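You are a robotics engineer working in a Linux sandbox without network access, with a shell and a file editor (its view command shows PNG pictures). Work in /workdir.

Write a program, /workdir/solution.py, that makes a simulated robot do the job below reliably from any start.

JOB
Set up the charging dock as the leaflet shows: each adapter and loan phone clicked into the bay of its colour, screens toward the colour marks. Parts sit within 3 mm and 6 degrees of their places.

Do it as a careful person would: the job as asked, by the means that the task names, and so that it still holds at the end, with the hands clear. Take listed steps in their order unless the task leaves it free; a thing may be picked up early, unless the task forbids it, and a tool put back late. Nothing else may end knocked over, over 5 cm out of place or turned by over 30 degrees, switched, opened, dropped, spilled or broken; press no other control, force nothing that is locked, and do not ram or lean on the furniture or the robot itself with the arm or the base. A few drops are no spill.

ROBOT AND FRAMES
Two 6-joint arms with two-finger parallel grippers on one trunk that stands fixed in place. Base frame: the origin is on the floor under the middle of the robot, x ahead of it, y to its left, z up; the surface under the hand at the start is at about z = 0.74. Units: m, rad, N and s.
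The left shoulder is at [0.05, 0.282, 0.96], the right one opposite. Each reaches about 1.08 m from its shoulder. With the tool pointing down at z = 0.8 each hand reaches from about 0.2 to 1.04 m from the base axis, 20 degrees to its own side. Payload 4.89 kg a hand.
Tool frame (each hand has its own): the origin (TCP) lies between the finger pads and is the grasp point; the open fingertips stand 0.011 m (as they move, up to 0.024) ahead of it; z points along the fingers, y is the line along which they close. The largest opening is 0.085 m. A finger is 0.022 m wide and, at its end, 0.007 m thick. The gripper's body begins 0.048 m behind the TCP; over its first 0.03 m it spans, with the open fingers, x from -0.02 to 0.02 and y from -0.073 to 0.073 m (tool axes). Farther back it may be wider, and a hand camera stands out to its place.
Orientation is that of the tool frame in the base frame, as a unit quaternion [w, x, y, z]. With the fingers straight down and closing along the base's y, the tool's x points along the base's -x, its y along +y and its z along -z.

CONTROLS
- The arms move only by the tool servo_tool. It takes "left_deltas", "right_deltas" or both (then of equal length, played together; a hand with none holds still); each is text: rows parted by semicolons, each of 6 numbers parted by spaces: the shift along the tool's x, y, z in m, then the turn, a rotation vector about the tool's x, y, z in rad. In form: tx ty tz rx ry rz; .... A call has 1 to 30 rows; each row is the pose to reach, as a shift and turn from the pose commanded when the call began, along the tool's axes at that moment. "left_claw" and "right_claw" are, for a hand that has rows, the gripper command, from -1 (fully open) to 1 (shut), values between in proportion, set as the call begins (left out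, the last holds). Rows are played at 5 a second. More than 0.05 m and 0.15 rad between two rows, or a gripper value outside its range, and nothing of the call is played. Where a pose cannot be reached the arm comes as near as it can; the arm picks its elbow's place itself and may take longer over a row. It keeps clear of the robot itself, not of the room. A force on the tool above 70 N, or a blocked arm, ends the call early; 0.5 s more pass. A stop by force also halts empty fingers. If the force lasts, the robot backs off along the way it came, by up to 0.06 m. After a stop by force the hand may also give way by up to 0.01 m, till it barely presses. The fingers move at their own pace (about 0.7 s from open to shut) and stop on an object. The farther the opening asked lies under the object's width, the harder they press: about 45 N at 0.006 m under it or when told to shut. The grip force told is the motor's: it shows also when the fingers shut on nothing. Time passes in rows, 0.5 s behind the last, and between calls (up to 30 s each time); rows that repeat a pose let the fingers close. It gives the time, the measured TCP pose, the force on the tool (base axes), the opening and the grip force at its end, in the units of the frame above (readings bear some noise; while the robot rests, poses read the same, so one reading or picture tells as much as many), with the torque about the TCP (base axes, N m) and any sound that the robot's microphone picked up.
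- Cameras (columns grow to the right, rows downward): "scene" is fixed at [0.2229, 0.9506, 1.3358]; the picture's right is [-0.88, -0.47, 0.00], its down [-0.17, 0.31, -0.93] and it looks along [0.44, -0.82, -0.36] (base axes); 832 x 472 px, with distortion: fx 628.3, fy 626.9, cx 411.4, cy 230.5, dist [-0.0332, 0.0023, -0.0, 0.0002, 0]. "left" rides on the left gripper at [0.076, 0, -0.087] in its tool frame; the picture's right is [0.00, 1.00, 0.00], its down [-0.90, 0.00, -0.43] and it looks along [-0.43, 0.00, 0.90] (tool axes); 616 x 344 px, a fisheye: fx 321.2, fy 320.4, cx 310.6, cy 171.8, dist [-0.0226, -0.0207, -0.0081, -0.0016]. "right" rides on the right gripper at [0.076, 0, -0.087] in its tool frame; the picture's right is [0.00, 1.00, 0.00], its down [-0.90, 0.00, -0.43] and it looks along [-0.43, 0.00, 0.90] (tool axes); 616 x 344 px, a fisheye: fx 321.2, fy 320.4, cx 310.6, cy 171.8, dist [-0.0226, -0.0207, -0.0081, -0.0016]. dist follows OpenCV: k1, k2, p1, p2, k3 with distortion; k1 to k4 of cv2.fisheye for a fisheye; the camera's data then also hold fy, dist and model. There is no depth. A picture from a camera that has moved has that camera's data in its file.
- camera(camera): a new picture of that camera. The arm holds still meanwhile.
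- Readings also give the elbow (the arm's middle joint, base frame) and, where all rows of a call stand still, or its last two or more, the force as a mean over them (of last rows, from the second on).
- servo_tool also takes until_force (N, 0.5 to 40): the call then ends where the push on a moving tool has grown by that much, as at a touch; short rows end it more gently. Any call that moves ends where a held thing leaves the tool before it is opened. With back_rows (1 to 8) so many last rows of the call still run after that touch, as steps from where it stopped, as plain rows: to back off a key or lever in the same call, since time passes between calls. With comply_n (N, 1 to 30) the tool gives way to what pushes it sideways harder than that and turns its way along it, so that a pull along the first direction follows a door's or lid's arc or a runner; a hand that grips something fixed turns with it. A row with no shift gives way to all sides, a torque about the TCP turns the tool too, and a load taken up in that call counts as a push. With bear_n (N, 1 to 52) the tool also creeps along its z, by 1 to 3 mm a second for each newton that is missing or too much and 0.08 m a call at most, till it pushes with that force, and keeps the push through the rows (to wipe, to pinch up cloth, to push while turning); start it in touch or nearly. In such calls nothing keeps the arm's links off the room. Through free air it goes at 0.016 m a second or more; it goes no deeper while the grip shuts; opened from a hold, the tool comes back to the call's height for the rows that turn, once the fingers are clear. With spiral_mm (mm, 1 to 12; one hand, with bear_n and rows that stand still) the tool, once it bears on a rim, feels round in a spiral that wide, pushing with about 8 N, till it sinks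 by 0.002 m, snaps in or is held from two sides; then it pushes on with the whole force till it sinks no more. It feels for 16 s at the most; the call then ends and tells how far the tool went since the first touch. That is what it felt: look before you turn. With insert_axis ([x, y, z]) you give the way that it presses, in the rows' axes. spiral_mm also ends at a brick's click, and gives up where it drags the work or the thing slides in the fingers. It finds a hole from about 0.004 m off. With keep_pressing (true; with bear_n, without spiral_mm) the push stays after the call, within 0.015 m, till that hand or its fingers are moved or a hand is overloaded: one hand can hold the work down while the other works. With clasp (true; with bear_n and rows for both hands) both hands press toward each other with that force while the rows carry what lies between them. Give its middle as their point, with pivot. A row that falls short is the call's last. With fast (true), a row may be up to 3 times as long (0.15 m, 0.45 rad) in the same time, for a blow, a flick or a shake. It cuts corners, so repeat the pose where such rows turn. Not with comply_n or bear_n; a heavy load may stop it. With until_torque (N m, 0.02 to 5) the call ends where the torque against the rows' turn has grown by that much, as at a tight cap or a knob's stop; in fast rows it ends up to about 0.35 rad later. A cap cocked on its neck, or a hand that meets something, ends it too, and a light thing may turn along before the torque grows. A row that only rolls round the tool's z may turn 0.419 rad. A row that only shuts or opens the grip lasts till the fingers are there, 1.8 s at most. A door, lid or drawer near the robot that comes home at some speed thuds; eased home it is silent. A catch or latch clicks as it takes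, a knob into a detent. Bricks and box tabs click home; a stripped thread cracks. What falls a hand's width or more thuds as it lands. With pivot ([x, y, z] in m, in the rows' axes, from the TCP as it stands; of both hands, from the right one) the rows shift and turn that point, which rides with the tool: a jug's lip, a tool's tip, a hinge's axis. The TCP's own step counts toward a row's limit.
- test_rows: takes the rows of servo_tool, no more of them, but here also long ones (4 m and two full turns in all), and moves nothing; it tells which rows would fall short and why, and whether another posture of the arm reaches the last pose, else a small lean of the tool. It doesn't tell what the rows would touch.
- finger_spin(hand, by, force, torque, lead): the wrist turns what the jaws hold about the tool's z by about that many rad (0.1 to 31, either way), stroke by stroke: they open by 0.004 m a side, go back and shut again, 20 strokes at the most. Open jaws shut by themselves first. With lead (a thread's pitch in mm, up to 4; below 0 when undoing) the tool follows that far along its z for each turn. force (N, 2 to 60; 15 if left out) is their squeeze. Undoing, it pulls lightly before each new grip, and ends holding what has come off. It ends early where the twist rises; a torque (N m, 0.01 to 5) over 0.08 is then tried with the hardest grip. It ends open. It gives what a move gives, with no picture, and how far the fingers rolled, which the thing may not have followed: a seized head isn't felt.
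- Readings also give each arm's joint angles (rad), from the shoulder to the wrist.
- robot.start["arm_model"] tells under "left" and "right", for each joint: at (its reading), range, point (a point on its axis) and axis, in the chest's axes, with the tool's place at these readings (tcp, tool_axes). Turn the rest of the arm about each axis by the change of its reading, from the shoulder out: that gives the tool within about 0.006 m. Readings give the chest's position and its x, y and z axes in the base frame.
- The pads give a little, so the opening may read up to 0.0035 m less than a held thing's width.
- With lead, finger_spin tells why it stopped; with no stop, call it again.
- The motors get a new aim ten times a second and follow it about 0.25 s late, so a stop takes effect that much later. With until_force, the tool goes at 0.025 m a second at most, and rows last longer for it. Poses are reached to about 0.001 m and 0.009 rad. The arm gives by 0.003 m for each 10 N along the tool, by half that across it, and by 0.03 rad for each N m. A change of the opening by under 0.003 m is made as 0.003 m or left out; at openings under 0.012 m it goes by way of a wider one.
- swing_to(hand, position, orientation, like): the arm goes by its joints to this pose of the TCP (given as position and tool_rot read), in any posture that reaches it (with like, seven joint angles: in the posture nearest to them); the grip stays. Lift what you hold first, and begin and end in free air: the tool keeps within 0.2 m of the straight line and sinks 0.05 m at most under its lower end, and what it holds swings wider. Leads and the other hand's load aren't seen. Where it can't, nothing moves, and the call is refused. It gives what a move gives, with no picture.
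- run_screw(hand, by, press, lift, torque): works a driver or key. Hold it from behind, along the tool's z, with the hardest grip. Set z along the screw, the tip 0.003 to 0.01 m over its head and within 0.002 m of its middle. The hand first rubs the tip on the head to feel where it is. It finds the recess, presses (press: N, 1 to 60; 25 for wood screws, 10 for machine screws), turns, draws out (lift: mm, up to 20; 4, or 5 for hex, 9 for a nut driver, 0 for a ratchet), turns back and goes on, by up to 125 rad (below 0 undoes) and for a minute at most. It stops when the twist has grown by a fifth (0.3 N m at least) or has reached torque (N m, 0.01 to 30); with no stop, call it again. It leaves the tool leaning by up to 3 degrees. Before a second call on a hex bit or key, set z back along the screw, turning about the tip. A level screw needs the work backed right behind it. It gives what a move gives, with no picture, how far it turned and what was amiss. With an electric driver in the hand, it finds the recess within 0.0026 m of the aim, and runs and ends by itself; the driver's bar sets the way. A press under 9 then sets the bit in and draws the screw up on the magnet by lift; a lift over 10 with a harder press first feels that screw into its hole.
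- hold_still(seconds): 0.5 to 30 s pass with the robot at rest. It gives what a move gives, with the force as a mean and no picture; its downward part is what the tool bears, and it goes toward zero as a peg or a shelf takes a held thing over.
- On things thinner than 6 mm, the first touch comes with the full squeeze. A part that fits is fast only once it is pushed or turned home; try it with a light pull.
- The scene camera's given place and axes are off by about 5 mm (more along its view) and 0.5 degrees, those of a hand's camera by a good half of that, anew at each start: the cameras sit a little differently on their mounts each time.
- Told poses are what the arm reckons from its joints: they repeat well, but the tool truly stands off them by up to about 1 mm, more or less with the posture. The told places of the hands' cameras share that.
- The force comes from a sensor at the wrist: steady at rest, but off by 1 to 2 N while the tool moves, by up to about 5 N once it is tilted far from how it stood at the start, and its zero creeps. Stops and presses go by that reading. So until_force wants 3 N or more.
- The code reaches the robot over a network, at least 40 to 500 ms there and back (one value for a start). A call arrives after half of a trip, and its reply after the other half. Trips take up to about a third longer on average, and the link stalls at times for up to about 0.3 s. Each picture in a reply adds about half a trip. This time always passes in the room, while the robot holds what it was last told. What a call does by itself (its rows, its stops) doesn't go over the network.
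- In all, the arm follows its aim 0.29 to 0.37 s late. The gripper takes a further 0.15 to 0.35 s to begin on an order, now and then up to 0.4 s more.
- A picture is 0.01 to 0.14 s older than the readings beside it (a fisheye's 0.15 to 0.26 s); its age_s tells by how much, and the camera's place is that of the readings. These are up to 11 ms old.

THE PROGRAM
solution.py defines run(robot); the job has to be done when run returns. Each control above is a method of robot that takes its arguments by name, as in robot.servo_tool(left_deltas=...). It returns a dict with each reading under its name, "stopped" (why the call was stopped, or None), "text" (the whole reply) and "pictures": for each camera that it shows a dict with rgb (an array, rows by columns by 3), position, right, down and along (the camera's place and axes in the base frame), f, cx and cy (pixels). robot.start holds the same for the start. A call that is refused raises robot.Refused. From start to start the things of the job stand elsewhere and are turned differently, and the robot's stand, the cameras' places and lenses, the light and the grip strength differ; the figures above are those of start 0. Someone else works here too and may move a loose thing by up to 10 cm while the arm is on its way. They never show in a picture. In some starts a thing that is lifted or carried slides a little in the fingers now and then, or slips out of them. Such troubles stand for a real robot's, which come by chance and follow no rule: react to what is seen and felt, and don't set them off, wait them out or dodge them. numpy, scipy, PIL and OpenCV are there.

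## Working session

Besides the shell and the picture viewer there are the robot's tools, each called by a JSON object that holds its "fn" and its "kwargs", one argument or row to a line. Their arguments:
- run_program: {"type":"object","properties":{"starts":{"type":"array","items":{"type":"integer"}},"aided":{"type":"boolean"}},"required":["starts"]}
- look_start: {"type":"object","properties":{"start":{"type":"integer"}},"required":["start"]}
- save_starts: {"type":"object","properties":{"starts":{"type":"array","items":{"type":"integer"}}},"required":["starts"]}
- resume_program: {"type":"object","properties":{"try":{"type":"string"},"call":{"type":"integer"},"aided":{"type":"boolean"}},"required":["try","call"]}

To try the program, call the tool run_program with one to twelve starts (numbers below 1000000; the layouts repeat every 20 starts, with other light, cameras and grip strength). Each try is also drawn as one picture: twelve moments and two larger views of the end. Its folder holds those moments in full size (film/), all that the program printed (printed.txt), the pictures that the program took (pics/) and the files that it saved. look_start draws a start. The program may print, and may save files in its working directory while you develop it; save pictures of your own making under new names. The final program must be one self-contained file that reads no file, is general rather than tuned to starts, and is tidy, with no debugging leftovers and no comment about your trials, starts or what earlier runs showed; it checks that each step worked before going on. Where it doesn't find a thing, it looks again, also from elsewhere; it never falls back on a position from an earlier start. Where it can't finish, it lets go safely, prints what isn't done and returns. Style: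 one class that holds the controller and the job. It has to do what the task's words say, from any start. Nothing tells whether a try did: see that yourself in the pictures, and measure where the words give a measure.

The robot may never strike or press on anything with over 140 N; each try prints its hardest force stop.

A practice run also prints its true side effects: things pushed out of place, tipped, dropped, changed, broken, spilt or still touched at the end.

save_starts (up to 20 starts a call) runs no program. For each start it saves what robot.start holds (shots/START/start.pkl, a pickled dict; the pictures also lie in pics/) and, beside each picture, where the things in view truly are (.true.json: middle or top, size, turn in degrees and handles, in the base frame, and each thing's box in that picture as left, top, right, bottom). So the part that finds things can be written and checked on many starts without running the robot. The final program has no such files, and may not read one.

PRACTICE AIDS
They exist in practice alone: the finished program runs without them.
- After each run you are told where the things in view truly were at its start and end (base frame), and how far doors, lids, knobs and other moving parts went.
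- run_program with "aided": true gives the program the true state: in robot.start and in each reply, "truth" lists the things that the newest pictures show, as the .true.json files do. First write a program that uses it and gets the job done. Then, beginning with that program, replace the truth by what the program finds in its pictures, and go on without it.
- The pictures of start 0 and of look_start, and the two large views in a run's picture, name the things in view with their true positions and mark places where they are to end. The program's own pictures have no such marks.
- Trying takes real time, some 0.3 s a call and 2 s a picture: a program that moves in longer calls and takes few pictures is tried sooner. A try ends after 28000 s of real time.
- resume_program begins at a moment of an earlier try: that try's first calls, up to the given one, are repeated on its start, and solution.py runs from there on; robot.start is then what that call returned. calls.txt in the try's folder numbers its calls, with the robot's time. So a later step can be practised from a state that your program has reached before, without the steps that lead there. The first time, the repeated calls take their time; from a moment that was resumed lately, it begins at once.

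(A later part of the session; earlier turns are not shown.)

View /workdir/dev/a.png

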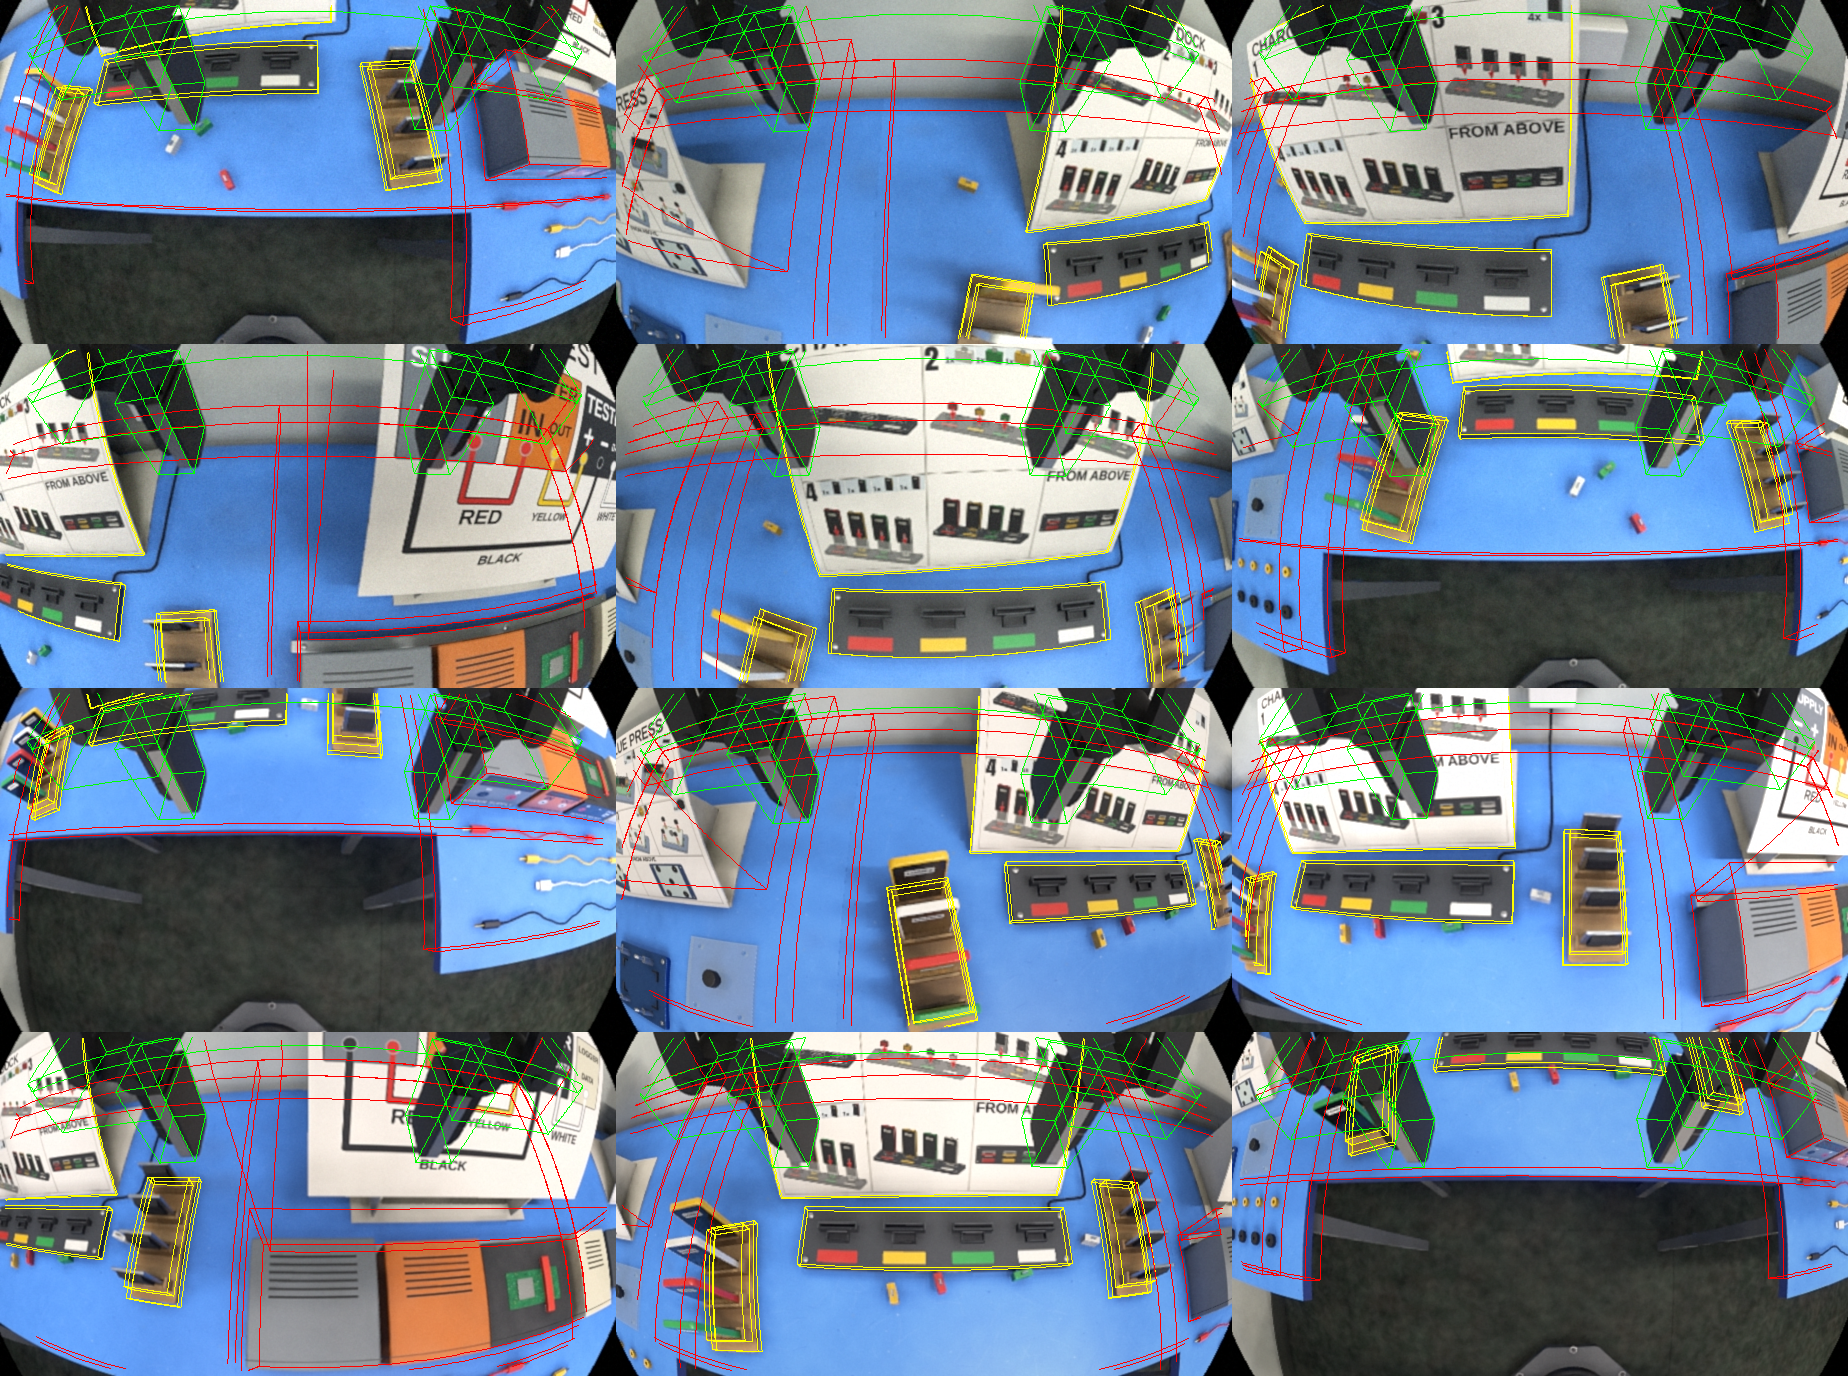

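```bash
cd /workdir && ls . src dev runs | head -80 && cat src/a_geom.py
```

```text
.:
dev
pics
runs
shots
solution.py
src
start0

dev:
a.png
b.png
base.py
c.png
cal0.py
cal12.pkl
cls.py
meas.py
meas2.py
meas3.py
mont.py
scenes0.png
scenes1.png
show.py
t1.py
vis0.py

runs:
002_start1
003_start12
004_start12
005_start12
006_start12
007_start19
008_start0
008_start1
008_start2
008_start3
008_start4
008_start5
008_start6
008_start7
008_start8
008_start9

src:
a_geom.py
b_vis.py
"""Set up the charging dock in the leaflet's order: adapters, back rests, loan phones.

Poses are 4x4 matrices in the base frame. A part's frame lies in the middle of its
foot, with x toward its back, y along its width and z up. The dock's frame lies on
its top, in the middle of the row of colour marks, with the same axes.
"""
from itertools import product
from types import SimpleNamespace

import cv2
import numpy as np
from numpy.linalg import inv, norm
from scipy.optimize import least_squares
from scipy.spatial.transform import Rotation

MM = 0.001
DEG = np.pi / 180
SIDES = {"left": 1, "right": -1}
DOWN = np.diag([-1.0, 1.0, -1.0, 1.0])

BENCH_Z = 0.74
DOCK_HEIGHT = 0.014
BAY_PITCH = 0.088
HOLDER_FLOOR = 0.012
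HOLDER_SLOTS = (-0.072, -0.024, 0.024, 0.072)
LEAFLET_LEAN = 30 * DEG

# The mix of red, green and blue in which each colour stands out against black.
COLOURS = {"red": (1.2, 0.0, -0.2), "yellow": (0.8, 0.6, -0.2),
           "green": (0.0, 1.6, -0.5), "white": (1.0, 0.4, 0.0)}

# seat: the foot's place in its bay; entry: how far over the seat the guide begins;
# hover: how far over the seat the part is clear of all that stands in the bay.
KINDS = {
    "adapter": SimpleNamespace(size=np.array([10, 26, 17.3]) * MM, seat=(0.0255, 0.0),
                               entry=0.0093, hover=0.030, clicks=True),
    "back rest": SimpleNamespace(size=np.array([4, 48, 76]) * MM, seat=(0.038, 0.0),
                                 entry=0.0133, hover=0.036, clicks=False),
    "phone": SimpleNamespace(size=np.array([9, 58, 124]) * MM, seat=(0.0255, 0.0175),
                             entry=0.0065, hover=0.072, clicks=True),
}


# ---------------------------------------------------------------- geometry

def pose(x=0.0, y=0.0, z=0.0, yaw=0.0, pitch=0.0, roll=0.0):
    result = np.eye(4)
    result[:3, :3] = Rotation.from_euler("ZYX", [yaw, pitch, roll]).as_matrix()
    result[:3, 3] = x, y, z
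    return result


def from_vector(vector):
    """Poses from rows of shift and rotation vector."""
    vector = np.asarray(vector, float)
    result = np.tile(np.eye(4), vector.shape[:-1] + (1, 1))
    result[..., :3, :3] = Rotation.from_rotvec(vector[..., 3:]).as_matrix()
    result[..., :3, 3] = vector[..., :3]
    return result


def to_vector(frame):
    return np.r_[frame[:3, 3], Rotation.from_matrix(frame[:3, :3]).as_rotvec()]


def shifted(frame, x=0.0, y=0.0, z=0.0):
    result = frame.copy()
    result[:3, 3] += x, y, z
    return result


def apply(frame, points):
    return np.asarray(points) @ np.swapaxes(frame[..., :3, :3], -1, -2) + frame[..., None, :3, 3]


def apart(first, second):
    """Distance and angle between two poses."""
    vector = to_vector(inv(first) @ second)
    return norm(vector[:3]), norm(vector[3:])


def span(reach, step):
    return np.arange(-round(reach / step), round(reach / step) + 1) * step


def offsets(x=(0,), y=(0,), z=(0,), roll=(0,), pitch=(0,), yaw=(0,)):
    return from_vector(list(product(x, y, z, roll, pitch, yaw)))


def box(frame, xs, ys, zs):
    """A box from its limits in mm, as the pose of its middle and its half sizes."""
    limits = np.array([xs, ys, zs], float) * MM
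    middle = shifted(np.eye(4), *limits.mean(1))
    return frame @ middle, np.abs(limits[:, 1] - limits[:, 0]) / 2


def box_distance(boxes, points):
    """Distance of each point from the nearest box, below zero inside one."""
    nearest = np.full(points.shape[:-1], np.inf)
    for frame, half in boxes:
        out = np.abs((points - frame[:3, 3]) @ frame[:3, :3]) - half
        nearest = np.minimum(nearest, norm(np.maximum(out, 0), axis=-1) + np.minimum(out.max(-1), 0))
    return nearest


def hidden(boxes, eye, points, grow=-0.2 * MM):
    """Whether a box lies on the line of sight to each point."""
    result = np.zeros(len(points), bool)
    for frame, half in boxes:
        start = (eye - frame[:3, 3]) @ frame[:3, :3]
        way = (points - eye) @ frame[:3, :3] + 1e-12
        low, high = (-half - grow - start) / way, (half + grow - start) / way
        enter, leave = np.minimum(low, high).max(1), np.maximum(low, high).min(1)
        result |= (enter < leave) & (enter < 1) & (leave > 0)
    return result


# ---------------------------------------------------------------- shapes

def part_boxes(kind, frame):
    depth, width, height = KINDS[kind].size / MM
    boxes = [box(frame, (-depth / 2, depth / 2), (-width / 2, width / 2), (0, height))]
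    if kind == "adapter":
        boxes.append(box(frame, (-1.3, 1.3), (-4.2, 4.2), (height, 24)))
    if kind == "back rest":
        boxes.append(box(frame, (-7, -2), (-18, 18), (34, 66)))
    return boxes


def holder_boxes(frame):
    return [box(frame, (-95, 95), (-41, 41), (-12, 0)), box(frame, (-82, 82), (-34, 34), (0, 22))]


def dock_boxes(dock):
    boxes = [box(dock, (-15, 69), (-186, 186), (-14, 0))]
    for y in (np.arange(4) - 1.5) * BAY_PITCH / MM:
        boxes += [box(dock, (18.2, 32.8), (y - 15.3, y + 15.3), (0, 9)),
                  box(dock, (33.4, 42.6), (y - 26.6, y + 26.6), (0, 13))]
    return boxes


def room_boxes(dock):
    """The bench, the wall and the two neighbouring work places with their cards."""
    return [box(dock, (-180, 400), (-1000, 1000), (-60, -14)),
            box(dock, (285, 400), (-1000, 1000), (-14, 1000)),
            box(dock, (-360, 400), (400, 1000), (-60, -14)),
            box(dock, (-360, 400), (-1000, -400), (-60, -14)),
            box(dock, (-360, 400), (470, 1000), (-14, 40)),
            box(dock, (-142, 20), (-1000, -440), (-14, 100)),
            box(dock, (10, 400), (-1000, -450), (-14, 400)),
            box(dock, (30, 400), (530, 1000), (-14, 300))]


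def tip_length(gap):
    """How far the fingertips stand ahead of the TCP at this opening."""
    return 0.011 + 0.94 * (np.sqrt(0.05715 ** 2 - (gap / 2 - 0.0049) ** 2) - 0.043)


def finger_boxes(tool, gap):
    half, tip = gap / 2 / MM, tip_length(gap) / MM
    boxes = [box(tool, (-21, 21), (-80, 80), (-100, -46))]
    for side in (1, -1):
        boxes += [box(tool, (-12, 12), (side * (half - 0.5), side * (half + 15)), (tip - 40, tip + 1)),
                  box(tool, (-21, 21), (side * (half - 2), side * (half + 38)), (-50, tip - 35))]
    return boxes


def hand_spheres(gap):
    """Rows of x, y, z and radius that cover the gripper and its camera, in the tool frame."""
    half, tip = gap / 2 / MM, tip_length(gap) / MM
    rows = [(0, 0, -105, 46), (0, 0, -135, 46), (0, 0, -170, 48), (82, 0, -100, 28), (55, 0, -112, 16)]
    for side in (1, -1):
        rows += [(x, side * (half + y), tip, 0) for x in (-11, -5.5, 0, 5.5, 11) for y in (0.5, 7)]
        rows += [(x, side * (half + 7), tip - z, 6.5) for x in (-5, 5) for z in (10, 18, 26, 34)]
        rows += [(x, side * (half + 9), tip - 46, 10) for x in (-11, 11)]
        rows += [(0, side * y, z, 13) for y, z in np.linspace((half + 23, tip - 48), (61, -80), 5)]
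        rows.append((0, side * 28, -70, 24))
    return np.array(rows) * MM


def part_spheres(kind):
    depth, width, height = KINDS[kind].size
    return np.array([(x, y, z, 0) for x in (-depth / 2, depth / 2)
                     for y in np.linspace(-width / 2, width / 2, 4) for z in np.linspace(0, height, 7)])


def edge(start, end, mix=(0, 0, 0), step=3.0):
    """Rows of point, direction and colour mix along an edge given in mm.

    With a mix, the picture must be brighter in it on the edge's left side.
    """
    start, end = np.array(start, float), np.array(end, float)
    length = norm(end - start)
    way = (end - start) / length
    along = np.linspace(1.8, length - 1.8, max(2, round(length / step)))
    return np.array([np.r_[(start + way * a) * MM, way, mix] for a in along])


def outline(corners, mix=(0, 0, 0), step=3.0):
    return np.vstack([edge(a, b, mix, step) for a, b in zip(corners, corners[1:] + corners[:1])])


def mark_edges(bays):
    return np.vstack([outline([(-8, y / MM - 27, 0), (8, y / MM - 27, 0), (8, y / MM + 27, 0),
                               (-8, y / MM + 27, 0)], COLOURS[colour], 4) for colour, y in bays.items()])


def part_edges(kind, colour):
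    if kind == "phone":
        case = -np.array(COLOURS[colour])
        return np.vstack([
            outline([(-4.5, 15, 96), (-4.5, -15, 96), (-4.5, -15, 108), (-4.5, 15, 108)], COLOURS["white"]),
            edge((-4.5, 20, 4), (-4.5, -20, 4), case), edge((-4.5, -26.5, 10), (-4.5, -26.5, 114), case, 5),
            edge((-4.5, -20, 120), (-4.5, 20, 120), case), edge((-4.5, 26.5, 114), (-4.5, 26.5, 10), case, 5)])
    x, y, z = KINDS[kind].size / MM / (2, 2, 1)
    corners = [(-x, -y), (x, -y), (x, y), (-x, y)]
    step = 2 if kind == "adapter" else 4
    edges = [outline([(*c, level) for c in corners], step=step) for level in (0, z)]
    edges += [edge((*c, 0), (*c, z), step=2 * step) for c in corners]
    if kind == "back rest":
        dark = (-0.6, -0.6, -0.6)
        edges += [edge((-7, 18, 34), (-7, -18, 34), dark, 4), edge((-7, -18, 34), (-7, -18, 66), dark, 4),
                  edge((-2, -18, 74), (-2, 18, 74), step=4), edge((-7, 18, 66), (-7, 18, 34), dark, 4)]
    return np.vstack(edges)
```

```bash
cd /workdir && cat src/b_vis.py
```

```text
# ---------------------------------------------------------------- vision

def make_view(picture, hand, tool, gap, mount):
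    """A hand camera's picture with its pose, its colour masks and its gradients."""
    told = np.eye(4)
    u, _, vt = np.linalg.svd(np.array([picture[k] for k in ("right", "down", "along")], float).T)
    told[:3, :3], told[:3, 3] = u @ vt, picture["position"]
    image = np.asarray(picture["rgb"], np.float32)
    smooth = cv2.GaussianBlur(image, (0, 0), 0.8)
    hue, sat, val = cv2.split(cv2.cvtColor(smooth / 255, cv2.COLOR_RGB2HSV))
    blue = (hue > 200) & (hue < 232) & (sat > 0.42) & (val > 0.2)
    light = np.median(val[blue]) if blue.sum() > 500 else 0.8
    masks = {"bench": blue & (val > 0.5 * light),
             "red": ((hue > 325) | (hue < 14)) & (sat > 0.4) & (val > 0.2),
             "yellow": (hue > 38) & (hue < 68) & (sat > 0.35) & (val > 0.3),
             "green": (hue > 95) & (hue < 180) & (sat > 0.33) & (val > 0.2),
             "white": (sat < 0.25) & (val > 0.68 * light),
             "wood": (hue > 18) & (hue < 40) & (sat > 0.28) & (val > 0.18)}
    slopes = np.stack([cv2.Sobel(smooth, -1, *order, scale=1 / 8) for order in ((1, 0), (0, 1))], -1)
    return SimpleNamespace(hand=hand, tool=tool, told=told, frame=told @ mount, image=image, masks=masks,
                           slopes=slopes, fingers=finger_boxes(tool, gap), lens=np.array(picture["dist"]),
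                           focal=np.array([picture["f"], picture["fy"]]),
                           centre=np.array([picture["cx"], picture["cy"]]))


def lens_scale(view, angle):
    return np.polyval(np.r_[view.lens[::-1], 1], np.minimum(angle, 1.2) ** 2)


def project(view, points):
    local = (points - view.frame[:3, 3]) @ view.frame[:3, :3]
    radius = np.hypot(local[..., 0], local[..., 1]) + 1e-12
    angle = np.arctan2(radius, local[..., 2])
    return local[..., :2] * (angle * lens_scale(view, angle) / radius)[..., None] * view.focal + view.centre


def on_level(view, pixels, z):
    """Where the pixels' lines of sight meet the level z."""
    flat = (np.asarray(pixels, float) - view.centre) / view.focal
    angle = radius = norm(flat, axis=-1, keepdims=True) + 1e-12
    for _ in range(10):
        angle = radius / lens_scale(view, angle)
    rays = np.concatenate([flat * np.sin(angle) / radius, np.cos(angle)], -1) @ view.frame[:3, :3].T
    return view.frame[:3, 3] + rays * (z - view.frame[2, 3]) / np.minimum(rays[..., 2:], -0.01)


def in_picture(view, pixels):
    size = np.array(view.image.shape[1::-1])
    return ((pixels > 5) & (pixels < size - 6)).all(-1) & (norm(pixels - view.centre, axis=-1) < 0.49 * size[0])


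def in_sight(view, points, boxes=()):
    free = ~hidden(view.fingers + list(boxes), view.frame[:3, 3], points)
    return free & in_picture(view, project(view, points))


def lookup(array, pixels):
    index = np.clip(np.rint(pixels).astype(int), 0, np.array(array.shape[1::-1]) - 1)
    return array[index[..., 1], index[..., 0]]


def blobs(view, colour, z):
    """Middle, length and width of each patch of a colour, taken to lie at the level z."""
    mask = cv2.morphologyEx(view.masks[colour].astype(np.uint8), cv2.MORPH_OPEN, np.ones((2, 2), np.uint8))
    for contour in cv2.findContours(mask, cv2.RETR_LIST, cv2.CHAIN_APPROX_NONE)[0]:
        if len(contour) >= 12:
            middle, sides, _ = cv2.minAreaRect(on_level(view, contour[:, 0] - 1, z)[:, :2].astype(np.float32))
            yield np.r_[middle, z], max(sides), min(sides)


def edge_pixels(view, frames, edges):
    """Where edges fall in the picture, and the unit normals toward their left side."""
    pixels = project(view, apply(frames, edges[:, :3]))
    way = project(view, apply(frames, edges[:, :3] + 1e-4 * edges[:, 3:6])) - pixels
    way /= norm(way, axis=-1, keepdims=True) + 1e-12
    return pixels, way[..., ::-1] * (1, -1)


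def contrast(change, mix):
    return np.where(mix.any(-1), np.maximum((change * mix).sum(-1), 0), norm(change, axis=-1))


def edge_scores(views, frames, edges, boxes):
    """How well the edges lie on edges in the pictures, for each of some neighbouring poses."""
    total, count = np.zeros(len(frames)), 0
    for view in views:
        shown = edges[in_sight(view, apply(frames[len(frames) // 2], edges[:, :3]), boxes)]
        pixels, normals = edge_pixels(view, frames, shown)
        slopes = lookup(view.slopes, pixels)
        across = contrast(np.einsum("...ck,...k->...c", slopes, normals), shown[:, 6:])
        along = norm(np.einsum("...ck,...k->...c", slopes, normals[..., ::-1] * (1, -1)), axis=-1)
        total += (across / (across + 2 * along + 12)).sum(-1)
        count += len(shown)
    return total / max(count, 10)


def find_edges(view, frame, edges, reach):
    """The nearest strong step across each edge: its pixel, its normal and its strength."""
    pixels, normals = edge_pixels(view, frame, edges)
    steps = span(reach + 2.5, 0.25)
    line = pixels[:, None] + normals[:, None] * steps[:, None]
    way = normals[:, None, ::-1] * (1, -1)
    profile = np.mean([cv2.remap(view.image, (line + k * way).astype(np.float32), None, cv2.INTER_LINEAR)
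                       for k in range(-2, 3)], 0)
    strength, steps = contrast(profile[:, 4:] - profile[:, :-4], edges[:, None, 6:]), steps[2:-2]
    peaks = (strength >= np.roll(strength, 1, 1)) & (strength >= np.roll(strength, -1, 1)) & (abs(steps) <= reach)
    best = np.argmax(strength * peaks * np.exp(-(steps / reach) ** 2), 1)
    peak = (strength * peaks)[np.arange(len(best)), best]
    weight = np.maximum(strength - 0.6 * peak[:, None], 0) * (abs(steps - steps[best, None]) <= 1.5)
    shift = (weight * steps).sum(1) / (weight.sum(1) + 1e-9)
    return pixels + normals * shift[:, None], normals, peak


def fit_edges(views, frame, edges, boxes, slack, prior=None, reaches=(3, 2, 1.5)):
    """Draw a pose onto the pictures' edges, within a slack about the prior pose.

    Returns the pose and the share of the edges in sight that were found.
    """
    prior = frame if prior is None else prior
    slack = np.asarray(slack) * np.repeat([MM, DEG], 3)
    shown = [(view, edges[in_sight(view, apply(frame, edges[:, :3]), boxes)]) for view in views]
    shown = [(view, some) for view, some in shown if len(some)]
    if sum(len(some) for _, some in shown) < 15:
        return frame, 0.0

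    def misses(change):
        trial = prior @ from_vector(change * slack)
        return np.concatenate([((project(view, apply(trial, some[:, :3])) - pixels) * normals).sum(1)
                               for (view, some), (pixels, normals, _) in zip(shown, found)])

    change = to_vector(inv(prior) @ frame) / slack
    for reach in reaches:
        found = [find_edges(view, prior @ from_vector(change * slack), some, reach) for view, some in shown]
        strength = np.concatenate([peak for _, _, peak in found])
        miss = misses(change)
        slope = np.array([(misses(change + 0.01 * axis) - miss) / 0.01 for axis in np.eye(6)]).T
        for _ in range(6):
            weight = np.clip((strength - 3) / 12, 0, 1) / (1 + (3 * miss / reach) ** 2)
            step = -np.linalg.solve(slope.T * weight @ slope + np.eye(6), slope.T @ (weight * miss) + change)
            change, miss = change + step, miss + slope @ step
    return prior @ from_vector(change * slack), float(np.mean((abs(miss) < 0.9) & (strength > 5)))


def find_dock(view):
    """The dock's pose and each colour's place along it, from four marks in an even row."""
    marks = [[middle for middle, length, width in blobs(view, colour, BENCH_Z + DOCK_HEIGHT)
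              if abs(length - 0.053) < 0.008 and abs(width - 0.015) < 0.006] for colour in COLOURS]
    for row in map(np.array, product(*marks)):
        places = (np.argsort(np.argsort(row[:, 1])) - 1.5) * BAY_PITCH
        way = places @ row / norm(places @ row)
        if norm(row - row.mean(0) - np.outer(places, way), axis=1).max() < 0.008:
            return pose(*row.mean(0), yaw=np.arctan2(-way[0], way[1])), dict(zip(COLOURS, places))
    return None


def fit_mount(views, dock, edges):
    """How a camera truly sits on its hand, and the dock's pose, from several views of the marks."""
    slack = np.r_[4 * MM, 4 * MM, 6 * MM, [0.5 * DEG] * 3, 0.02, 0.02, 0.3 * MM, 0.1 * DEG, 0.1 * DEG, 0.1]

    def place(change):
        for view in views:
            view.frame = view.told @ from_vector(change[:6] * slack[:6])
        return dock @ from_vector(change[6:12] * slack[6:])

    def misses(change):
        points = apply(place(change), edges[:, :3])
        return np.concatenate([((project(view, points) - pixels) * normals).sum(1)[good] + change[12]
                               for view, pixels, normals, good in found] + [change])

    change = np.zeros(13)
    for reach in (12, 8, 4, 2):
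        frame, found = place(change), []
        for view in views:
            pixels, normals, peak = find_edges(view, frame, edges, reach)
            found.append((view, pixels, normals, (peak > 12) & in_sight(view, apply(frame, edges[:, :3]))))
        change = least_squares(misses, change, loss="soft_l1", f_scale=0.5).x
    return from_vector(change[:6] * slack[:6]), place(change), np.median(abs(misses(change)))


def find_footprints(views, dock, z, colour, inside, yaws, count):
    """Poses at the level z where a patch of this colour and shape is ringed by bare bench.

    inside is a picture of the shape, 2 mm a cell: 1 in it, -1 on bare bench, 0 where either may be.
    """
    xs, ys = np.arange(-0.30, 0.40, 0.002), span(0.6, 0.002)
    cells = apply(dock, np.stack(np.meshgrid(xs, ys, [z - dock[2, 3]], indexing="ij"), -1).reshape(-1, 3))
    seen, bare, coloured = np.zeros((3, len(cells)))
    for view in views:
        pixels, shown = project(view, cells), in_sight(view, cells)
        seen += shown
        bare += shown & lookup(view.masks["bench"], pixels)
        coloured += shown & lookup(view.masks[colour], pixels)
    evidence = np.where(bare > 0.2 * seen, -1, coloured > 0.2 * seen).astype(np.float32).reshape(len(xs), -1)
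    middle = (np.array(inside.shape[::-1]) - 1) / 2
    scores = np.array([cv2.filter2D(evidence, -1, cv2.warpAffine(
        inside, cv2.getRotationMatrix2D(tuple(middle), yaw / DEG, 1), inside.shape[::-1]),
        borderType=cv2.BORDER_CONSTANT) for yaw in yaws]) / abs(inside).sum()
    scores[:, :, abs(ys) > 0.46] = 0
    frames = []
    while len(frames) < count and scores.max() > 0.45:
        k, i, j = np.unravel_index(scores.argmax(), scores.shape)
        frames.append(dock @ pose(xs[i], ys[j], z - dock[2, 3], yaws[k]))
        scores[:, np.hypot(xs[:, None] - xs[i], ys - ys[j]) < 0.12] = 0
    return frames


def find_holders(views, dock):
    x, y = np.abs(np.meshgrid(span(120, 2), span(120, 2), indexing="ij"))
    inside = 2.0 * ((x < 95) & (y < 39)) - ((x < 107) & (y < 51))
    inside[(abs(y - 39) < 2) & (x < 95)] = 0
    return find_footprints(views, dock, BENCH_Z + HOLDER_FLOOR, "wood", inside.astype(np.float32),
                           span(88, 2) * DEG, 2)


def find_leaflet(views, dock):
    """The middle of the leaflet's lower edge."""
    x, y = np.meshgrid(span(80, 2), span(240, 2), indexing="ij")
    inside = 2.0 * ((x > 0) & (x < 24) & (abs(y) < 210)) - ((x > -14) & (x < 24) & (abs(y) < 234))
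    return find_footprints(views, dock, BENCH_Z, "white", inside.astype(np.float32), span(14, 1) * DEG, 1)
```

```bash
cd /workdir && cat dev/base.py && cat dev/t1.py && cat solution.py && cat dev/show.py
```

```text
import numpy as np, cv2, pickle
from scipy.spatial.transform import Rotation as Rot
DOWN = np.diag([-1.0, 1.0, -1.0])
CAM_P = np.array([0.076, 0, -0.087])
def rz(a): return Rot.from_rotvec([0,0,a]).as_matrix()
def ry(a): return Rot.from_rotvec([0,a,0]).as_matrix()
def rx(a): return Rot.from_rotvec([a,0,0]).as_matrix()
class Base:
    def __init__(s, robot):
        s.r = robot; s.last = dict(robot.start); s.n=0
    def upd(s, rep):
        s.last.update(rep); return rep
    def pose(s, h):
        q = s.last[h+'_tool_rot']
        return np.array(s.last[h+'_position'], float), Rot.from_quat([q[1],q[2],q[3],q[0]]).as_matrix()
    def move(s, h, p=None, R=None, claw=None, step=0.04, hold=0, **kw):
        while True:
            p0, R0 = s.pose(h)
            p1 = p0 if p is None else np.asarray(p, float); R1 = R0 if R is None else R
            d = R0.T@(p1-p0); w = Rot.from_matrix(R0.T@R1).as_rotvec()
            n = max(1, int(np.ceil(max(np.linalg.norm(d)/step, np.linalg.norm(w)/0.13))))
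            rows = [np.r_[d,w]*i/n for i in range(1, min(n,30-hold)+1)]
            rows += [rows[-1]]*hold
            a = {h+'_deltas': '; '.join(' '.join('%.5f'%v for v in r) for r in rows)}
            if claw is not None: a[h+'_claw'] = claw
            rep = s.upd(s.r.servo_tool(**a, **kw))
            if n <= 30-hold or rep['stopped']: return rep
    def rel(s, h, rows, claw=None, **kw):
        a = {h+'_deltas': '; '.join(' '.join('%.5f'%v for v in r) for r in rows)}
        if claw is not None: a[h+'_claw'] = claw
        return s.upd(s.r.servo_tool(**a, **kw))
    def view(s, h, target, dist, yaw=0, pitch=0.444):
        """camera looks at target from dist; pitch from the vertical"""
        R = rz(yaw)@ry(-(pitch-0.444))@DOWN
        along = R@np.array([-0.4295,0,0.9031])
        p = np.array(target)-dist*along-R@CAM_P
        return s.move(h, p, R)
    def pic(s, h, name=None):
        rep = s.upd(s.r.camera(camera=h))
        if name:
            pickle.dump(dict(rep), open(name+'.pkl','wb'))
        return rep['pictures'][h]
    def fine(s,h,p,R,n=3,pr=False):
        for i in range(n):
            s.move(h,p,R,hold=1)
            p0,R0=s.pose(h); e=np.array(p)-p0; w=Rot.from_matrix(R@R0.T).as_rotvec()
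            if pr: print('  err',np.round(e*1000,2),np.round(w*1000,1))
            if np.abs(e).max()<0.0002 and np.abs(w).max()<0.002: break
    def show(s,h,tag):
        r=s.last
        extra=[l for l in r['text'].split('\n') if not l.startswith(('left_','right_','chest','clock','left joints','right joints'))]
        print(tag,r['clock'],r[h+'_position'],r[h+'_force'],r[h+'_wrist_torque'],r[h+'_finger_gap'],r[h+'_grasp_force'],r['stopped'],extra)
def claw(g): return 1-2*g/0.085
Z=[0]*6
import pickle,time,json
exec(open('src/a_geom.py').read()+open('src/b_vis.py').read())
np.set_printoptions(precision=3,suppress=True,linewidth=170)
def tool(r,h):
    q=r[h+'_tool_rot']; T=np.eye(4); T[:3,:3]=Rotation.from_quat(q[1:]+q[:1]).as_matrix(); T[:3,3]=r[h+'_position']; return T
def yaw(T): return np.degrees(np.arctan2(T[1,0],T[0,0]))
def drawbox(im,v,b,s=1,col=(0,255,255)):
    c=np.array(list(product((-1,1),repeat=3)))
    for i in range(8):
        for j in range(i):
            if abs(c[i]-c[j]).sum()==2:
                P=project(v,apply(b[0],np.linspace(c[i],c[j],60)*b[1])); ok=in_picture(v,P)
                for k in range(59):
                    if ok[k] and ok[k+1]: cv2.line(im,tuple(((P[k]+.5)*s).astype(int)),tuple(((P[k+1]+.5)*s).astype(int)),col)
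if __name__=='__main__':
  ims=[]
  for st in range(10):
    log=pickle.load(open(f'runs/008_start{st}/log.pkl','rb'))
    V=[make_view(p,h,tool(r,h),r[h+'_finger_gap'],np.eye(4)) for t,h,p,r in log]
    D=[find_dock(v) for v in V]; dock,bays=[d for d in D if d][-1]
    t0=time.time(); s=''
    for h in SIDES:
        m,d,e=fit_mount([v for v in V if v.hand==h],dock,mark_edges(bays)); s+=f' {d[:3,3]} {e:.2f}'
    dock=d; t1=time.time()
    H=find_holders(V,dock); L=find_leaflet(V,dock)
    print(st,sum(d is not None for d in D),s,[(f[:2,3],round(yaw(f)-90)) for f in H],[(f[:2,3]-dock[:2,3],round(yaw(f))) for f in L],'%.1f %.1f'%(t1-t0,time.time()-t1))
    if st in(2,6):
        for v in [V[i] for i in (1,2,3,4,5,7)]:
            im=v.image.astype(np.uint8)[...,::-1].copy()
            for b in dock_boxes(dock)[:1]+sum([holder_boxes(f) for f in H],[])+[box(L[0]@pose(pitch=LEAFLET_LEAN),(0,4),(-210,210),(0,305))]: drawbox(im,v,b)
            for b in room_boxes(dock): drawbox(im,v,b,col=(0,0,255))
            for b in v.fingers: drawbox(im,v,b,col=(0,255,0))
            ims.append(im[::-1,::-1])
  cv2.imwrite('dev/a.png',np.vstack([np.hstack(ims[i:i+3]) for i in range(0,12,3)]))
import numpy as np, cv2, pickle
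from scipy.spatial.transform import Rotation as Rot
DOWN = np.diag([-1.0, 1.0, -1.0])
CAM_P = np.array([0.076, 0, -0.087])
def rz(a): return Rot.from_rotvec([0,0,a]).as_matrix()
def ry(a): return Rot.from_rotvec([0,a,0]).as_matrix()
def rx(a): return Rot.from_rotvec([a,0,0]).as_matrix()
class Base:
    def __init__(s, robot):
        s.r = robot; s.last = dict(robot.start); s.n=0
    def upd(s, rep):
        s.last.update(rep); return rep
    def pose(s, h):
        q = s.last[h+'_tool_rot']
        return np.array(s.last[h+'_position'], float), Rot.from_quat([q[1],q[2],q[3],q[0]]).as_matrix()
    def move(s, h, p=None, R=None, claw=None, step=0.04, hold=0, **kw):
        while True:
            p0, R0 = s.pose(h)
            p1 = p0 if p is None else np.asarray(p, float); R1 = R0 if R is None else R
            d = R0.T@(p1-p0); w = Rot.from_matrix(R0.T@R1).as_rotvec()
            n = max(1, int(np.ceil(max(np.linalg.norm(d)/step, np.linalg.norm(w)/0.13))))
            rows = [np.r_[d,w]*i/n for i in range(1, min(n,30-hold)+1)]
            rows += [rows[-1]]*hold
            a = {h+'_deltas': '; '.join(' '.join('%.5f'%v for v in r) for r in rows)}
            if claw is not None: a[h+'_claw'] = claw
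            rep = s.upd(s.r.servo_tool(**a, **kw))
            if n <= 30-hold or rep['stopped']: return rep
    def rel(s, h, rows, claw=None, **kw):
        a = {h+'_deltas': '; '.join(' '.join('%.5f'%v for v in r) for r in rows)}
        if claw is not None: a[h+'_claw'] = claw
        return s.upd(s.r.servo_tool(**a, **kw))
    def view(s, h, target, dist, yaw=0, pitch=0.444):
        """camera looks at target from dist; pitch from the vertical"""
        R = rz(yaw)@ry(-(pitch-0.444))@DOWN
        along = R@np.array([-0.4295,0,0.9031])
        p = np.array(target)-dist*along-R@CAM_P
        return s.move(h, p, R)
    def pic(s, h, name=None):
        rep = s.upd(s.r.camera(camera=h))
        if name:
            pickle.dump(dict(rep), open(name+'.pkl','wb'))
        return rep['pictures'][h]
    def fine(s,h,p,R,n=3,pr=False):
        for i in range(n):
            s.move(h,p,R,hold=1)
            p0,R0=s.pose(h); e=np.array(p)-p0; w=Rot.from_matrix(R@R0.T).as_rotvec()
            if pr: print('  err',np.round(e*1000,2),np.round(w*1000,1))
            if np.abs(e).max()<0.0002 and np.abs(w).max()<0.002: break
    def show(s,h,tag):
        r=s.last
        extra=[l for l in r['text'].split('\n') if not l.startswith(('left_','right_','chest','clock','left joints','right joints'))]
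        print(tag,r['clock'],r[h+'_position'],r[h+'_force'],r[h+'_wrist_torque'],r[h+'_finger_gap'],r[h+'_grasp_force'],r['stopped'],extra)
def claw(g): return 1-2*g/0.085
Z=[0]*6
def run(robot):
    b = Base(robot)
    log=[]
    def pic(h,tag):
        p=b.pic(h); log.append((tag,h,p,{k:v for k,v in b.last.items() if k.startswith(('left','right','truth'))}))
    for h in('left','right'):
        p,_=b.pose(h); b.move(h,[p[0],p[1],1.06],DOWN)
    for x,pitch,yl,yr,order in((0.58,-0.26,0.40,-0.12,1),(0.8,0,0.40,-0.12,1),(0.8,0,0.12,-0.40,-1),(0.58,-0.26,0.12,-0.40,-1)):
        for h,y in (('left',yl),('right',yr))[::order]:
            r=b.move(h,[x,y,1.06],ry(-pitch)@DOWN,hold=1); pic(h,'survey')
            if r['stopped']: print(r['stopped'])
    pickle.dump(log,open('log.pkl','wb'))
import cv2,glob,sys,numpy as np
# show.py out scale cols files...
out,sc,cols=sys.argv[1],float(sys.argv[2]),int(sys.argv[3])
ims=[]
for f in sys.argv[4:]:
    im=cv2.imread(f)
    if 'scene' not in f and '/film/' not in f: im=im[::-1,::-1]
    im=cv2.resize(im,None,fx=sc,fy=sc,interpolation=cv2.INTER_CUBIC if sc>1 else cv2.INTER_AREA)
    cv2.putText(im,f.split('/')[-1][:-4],(5,15),0,.5,(0,255,255),1); ims.append(im)
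while len(ims)%cols: ims.append(ims[0]*0)
cv2.imwrite(out,np.vstack([np.hstack(ims[i:i+cols]) for i in range(0,len(ims),cols)]))
```

```bash
cd /workdir && python dev/show.py dev/a.png 1 2 $(ls runs/008_start2/pics/*.png | grep -v 000_ | head -8) && ls runs/008_start2 runs/008_start2/pics runs/006_start12/pics runs/005_start12/pics && python - <<'E'
import pickle
s=pickle.load(open('shots/0/start.pkl','rb'))
for k,v in s.items():
    if k not in('pictures','text'): print(k,v)
E
```

```text
runs/005_start12/pics:
000_left.json
000_left.png
000_right.json
000_right.png
000_scene.json
000_scene.png
006_left.json
006_left.png
011_left.json
011_left.png
015_left.json
015_left.png
019_left.json
019_left.png
026_left.json
026_left.png
028_left.json
028_left.png
036_left.json
036_left.png
057_left.json
057_left.png
060_left.json
060_left.png

runs/006_start12/pics:
065_right.json
065_right.png
068_right.json
068_right.png
070_right.json
070_right.png
074_right.json
074_right.png
082_right.json
082_right.png
087_right.json
087_right.png
091_right.json
091_right.png
095_left.json
095_left.png
097_left.json
097_left.png
099_left.json
099_left.png
103_left.json
103_left.png
105_left.json
105_left.png
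112_left.json
112_left.png
115_left.json
115_left.png
120_left.json
120_left.png
125_left.json
125_left.png
130_left.json
130_left.png

runs/008_start2:
calls.txt
film
film.png
log.pkl
pics
printed.txt
solution.py

runs/008_start2/pics:
000_left.json
000_left.png
000_right.json
000_right.png
000_scene.json
000_scene.png
004_left.json
004_left.png
007_right.json
007_right.png
009_left.json
009_left.png
011_right.json
011_right.png
014_right.json
014_right.png
016_left.json
016_left.png
018_right.json
018_right.png
021_left.json
021_left.png
stopped None
clock 0.0
left_position [0.6527, 0.2417, 1.0504]
left_tool_rot [0.0, 0.0, 1.0, 0.0]
left_force [0.0, 0.0, 0.0]
left_wrist_torque [0.0, 0.0, 0.0]
left_finger_gap 0.0853
left_grasp_force 0.1
left_joint angles [0.073, 0.284, 0.0, 1.48, 1.765, 1.571, 0.073]
left_elbow [0.179, 0.4038, 1.3679]
right_position [0.601, -0.2884, 1.0266]
right_tool_rot [0.0, 0.0, 1.0, 0.0]
right_force [0.0, 0.0, 0.0]
right_wrist_torque [0.0, 0.0, 0.0]
right_finger_gap 0.0853
right_grasp_force 0.0
right_joint angles [-0.003, 0.152, 0.0, 1.707, 1.859, 1.571, -0.003]
right_elbow [0.1249, -0.4131, 1.38]
chest position [-0.0, -0.0, 0.9601]
chest axes [[1.0, -0.0002, 0.0], [0.0002, 1.0, 0.0], [0.0, 0.0, 1.0]]
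arm_model {'left': {'at': [0.0733, 0.28484, 0.0, 1.47934, 1.76383, 1.57062, 0.07348], 'range': [[-2.96706, 2.96706], [-1.65806, 1.95477], [0.0, 0.0], [0.03491, 2.86234], [-1.15192, 4.76475], [-2.96706, 2.96706], [-3.05433, 3.05433]], 'point': [[0.06, 0.42, 0.0], [0.0499, 0.2824, 0.0], [0.0499, 0.2824, 0.0], [0.1786, 0.4043, 0.4079], [0.5622, 0.3761, 0.3326], [0.5529, 0.2494, 0.3326], [0.6526, 0.2421, 0.2325]], 'axis': [[0.0, 0.0, -1.0], [0.0733, 0.9973, 0.0], [0.0, 0.0, 0.0], [0.0733, 0.9973, 0.0], [-0.0733, -0.9973, 0.0], [0.9973, -0.0733, -0.0002], [0.0003, 0.0001, 1.0]], 'slides': [False, False, False, False, False, False, False], 'tcp': [0.6526, 0.2421, 0.0905], 'tool_axes': [[-1.0, -0.0001, 0.0003], [-0.0001, 1.0, -0.0001], [-0.0003, -0.0001, -1.0]]}, 'right': {'at': [-0.00419, 0.15272, 0.0, 1.70623, 1.85912, 1.57097, -0.00419], 'range': [[-2.96706, 2.96706], [-1.65806, 1.95477], [0.0, 0.0], [0.03491, 2.86234], [-1.15192, 4.76475], [-2.96706, 2.96706], [-3.05433, 3.05433]], 'point': [[0.06, -0.42, 0.0], [0.0606, -0.282, 0.0], [0.0606, -0.282, 0.0], [0.1247, -0.4133, 0.4201], [0.5005, -0.4148, 0.3087], [0.501, -0.2878, 0.3087], [0.601, -0.2883, 0.2087]], 'axis': [[0.0, 0.0, 1.0], [0.0041, 1.0, 0.0], [0.0, 0.0, 0.0], [0.0041, 1.0, 0.0], [-0.0041, -1.0, 0.0], [-1.0, 0.0041, -0.0003], [0.0003, -0.0002, -1.0]], 'slides': [False, False, False, False, False, False, False], 'tcp': [0.6011, -0.2883, 0.0667], 'tool_axes': [[-1.0, 0.0, -0.0003], [0.0, 1.0, -0.0002], [0.0003, -0.0002, -1.0]]}}
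```

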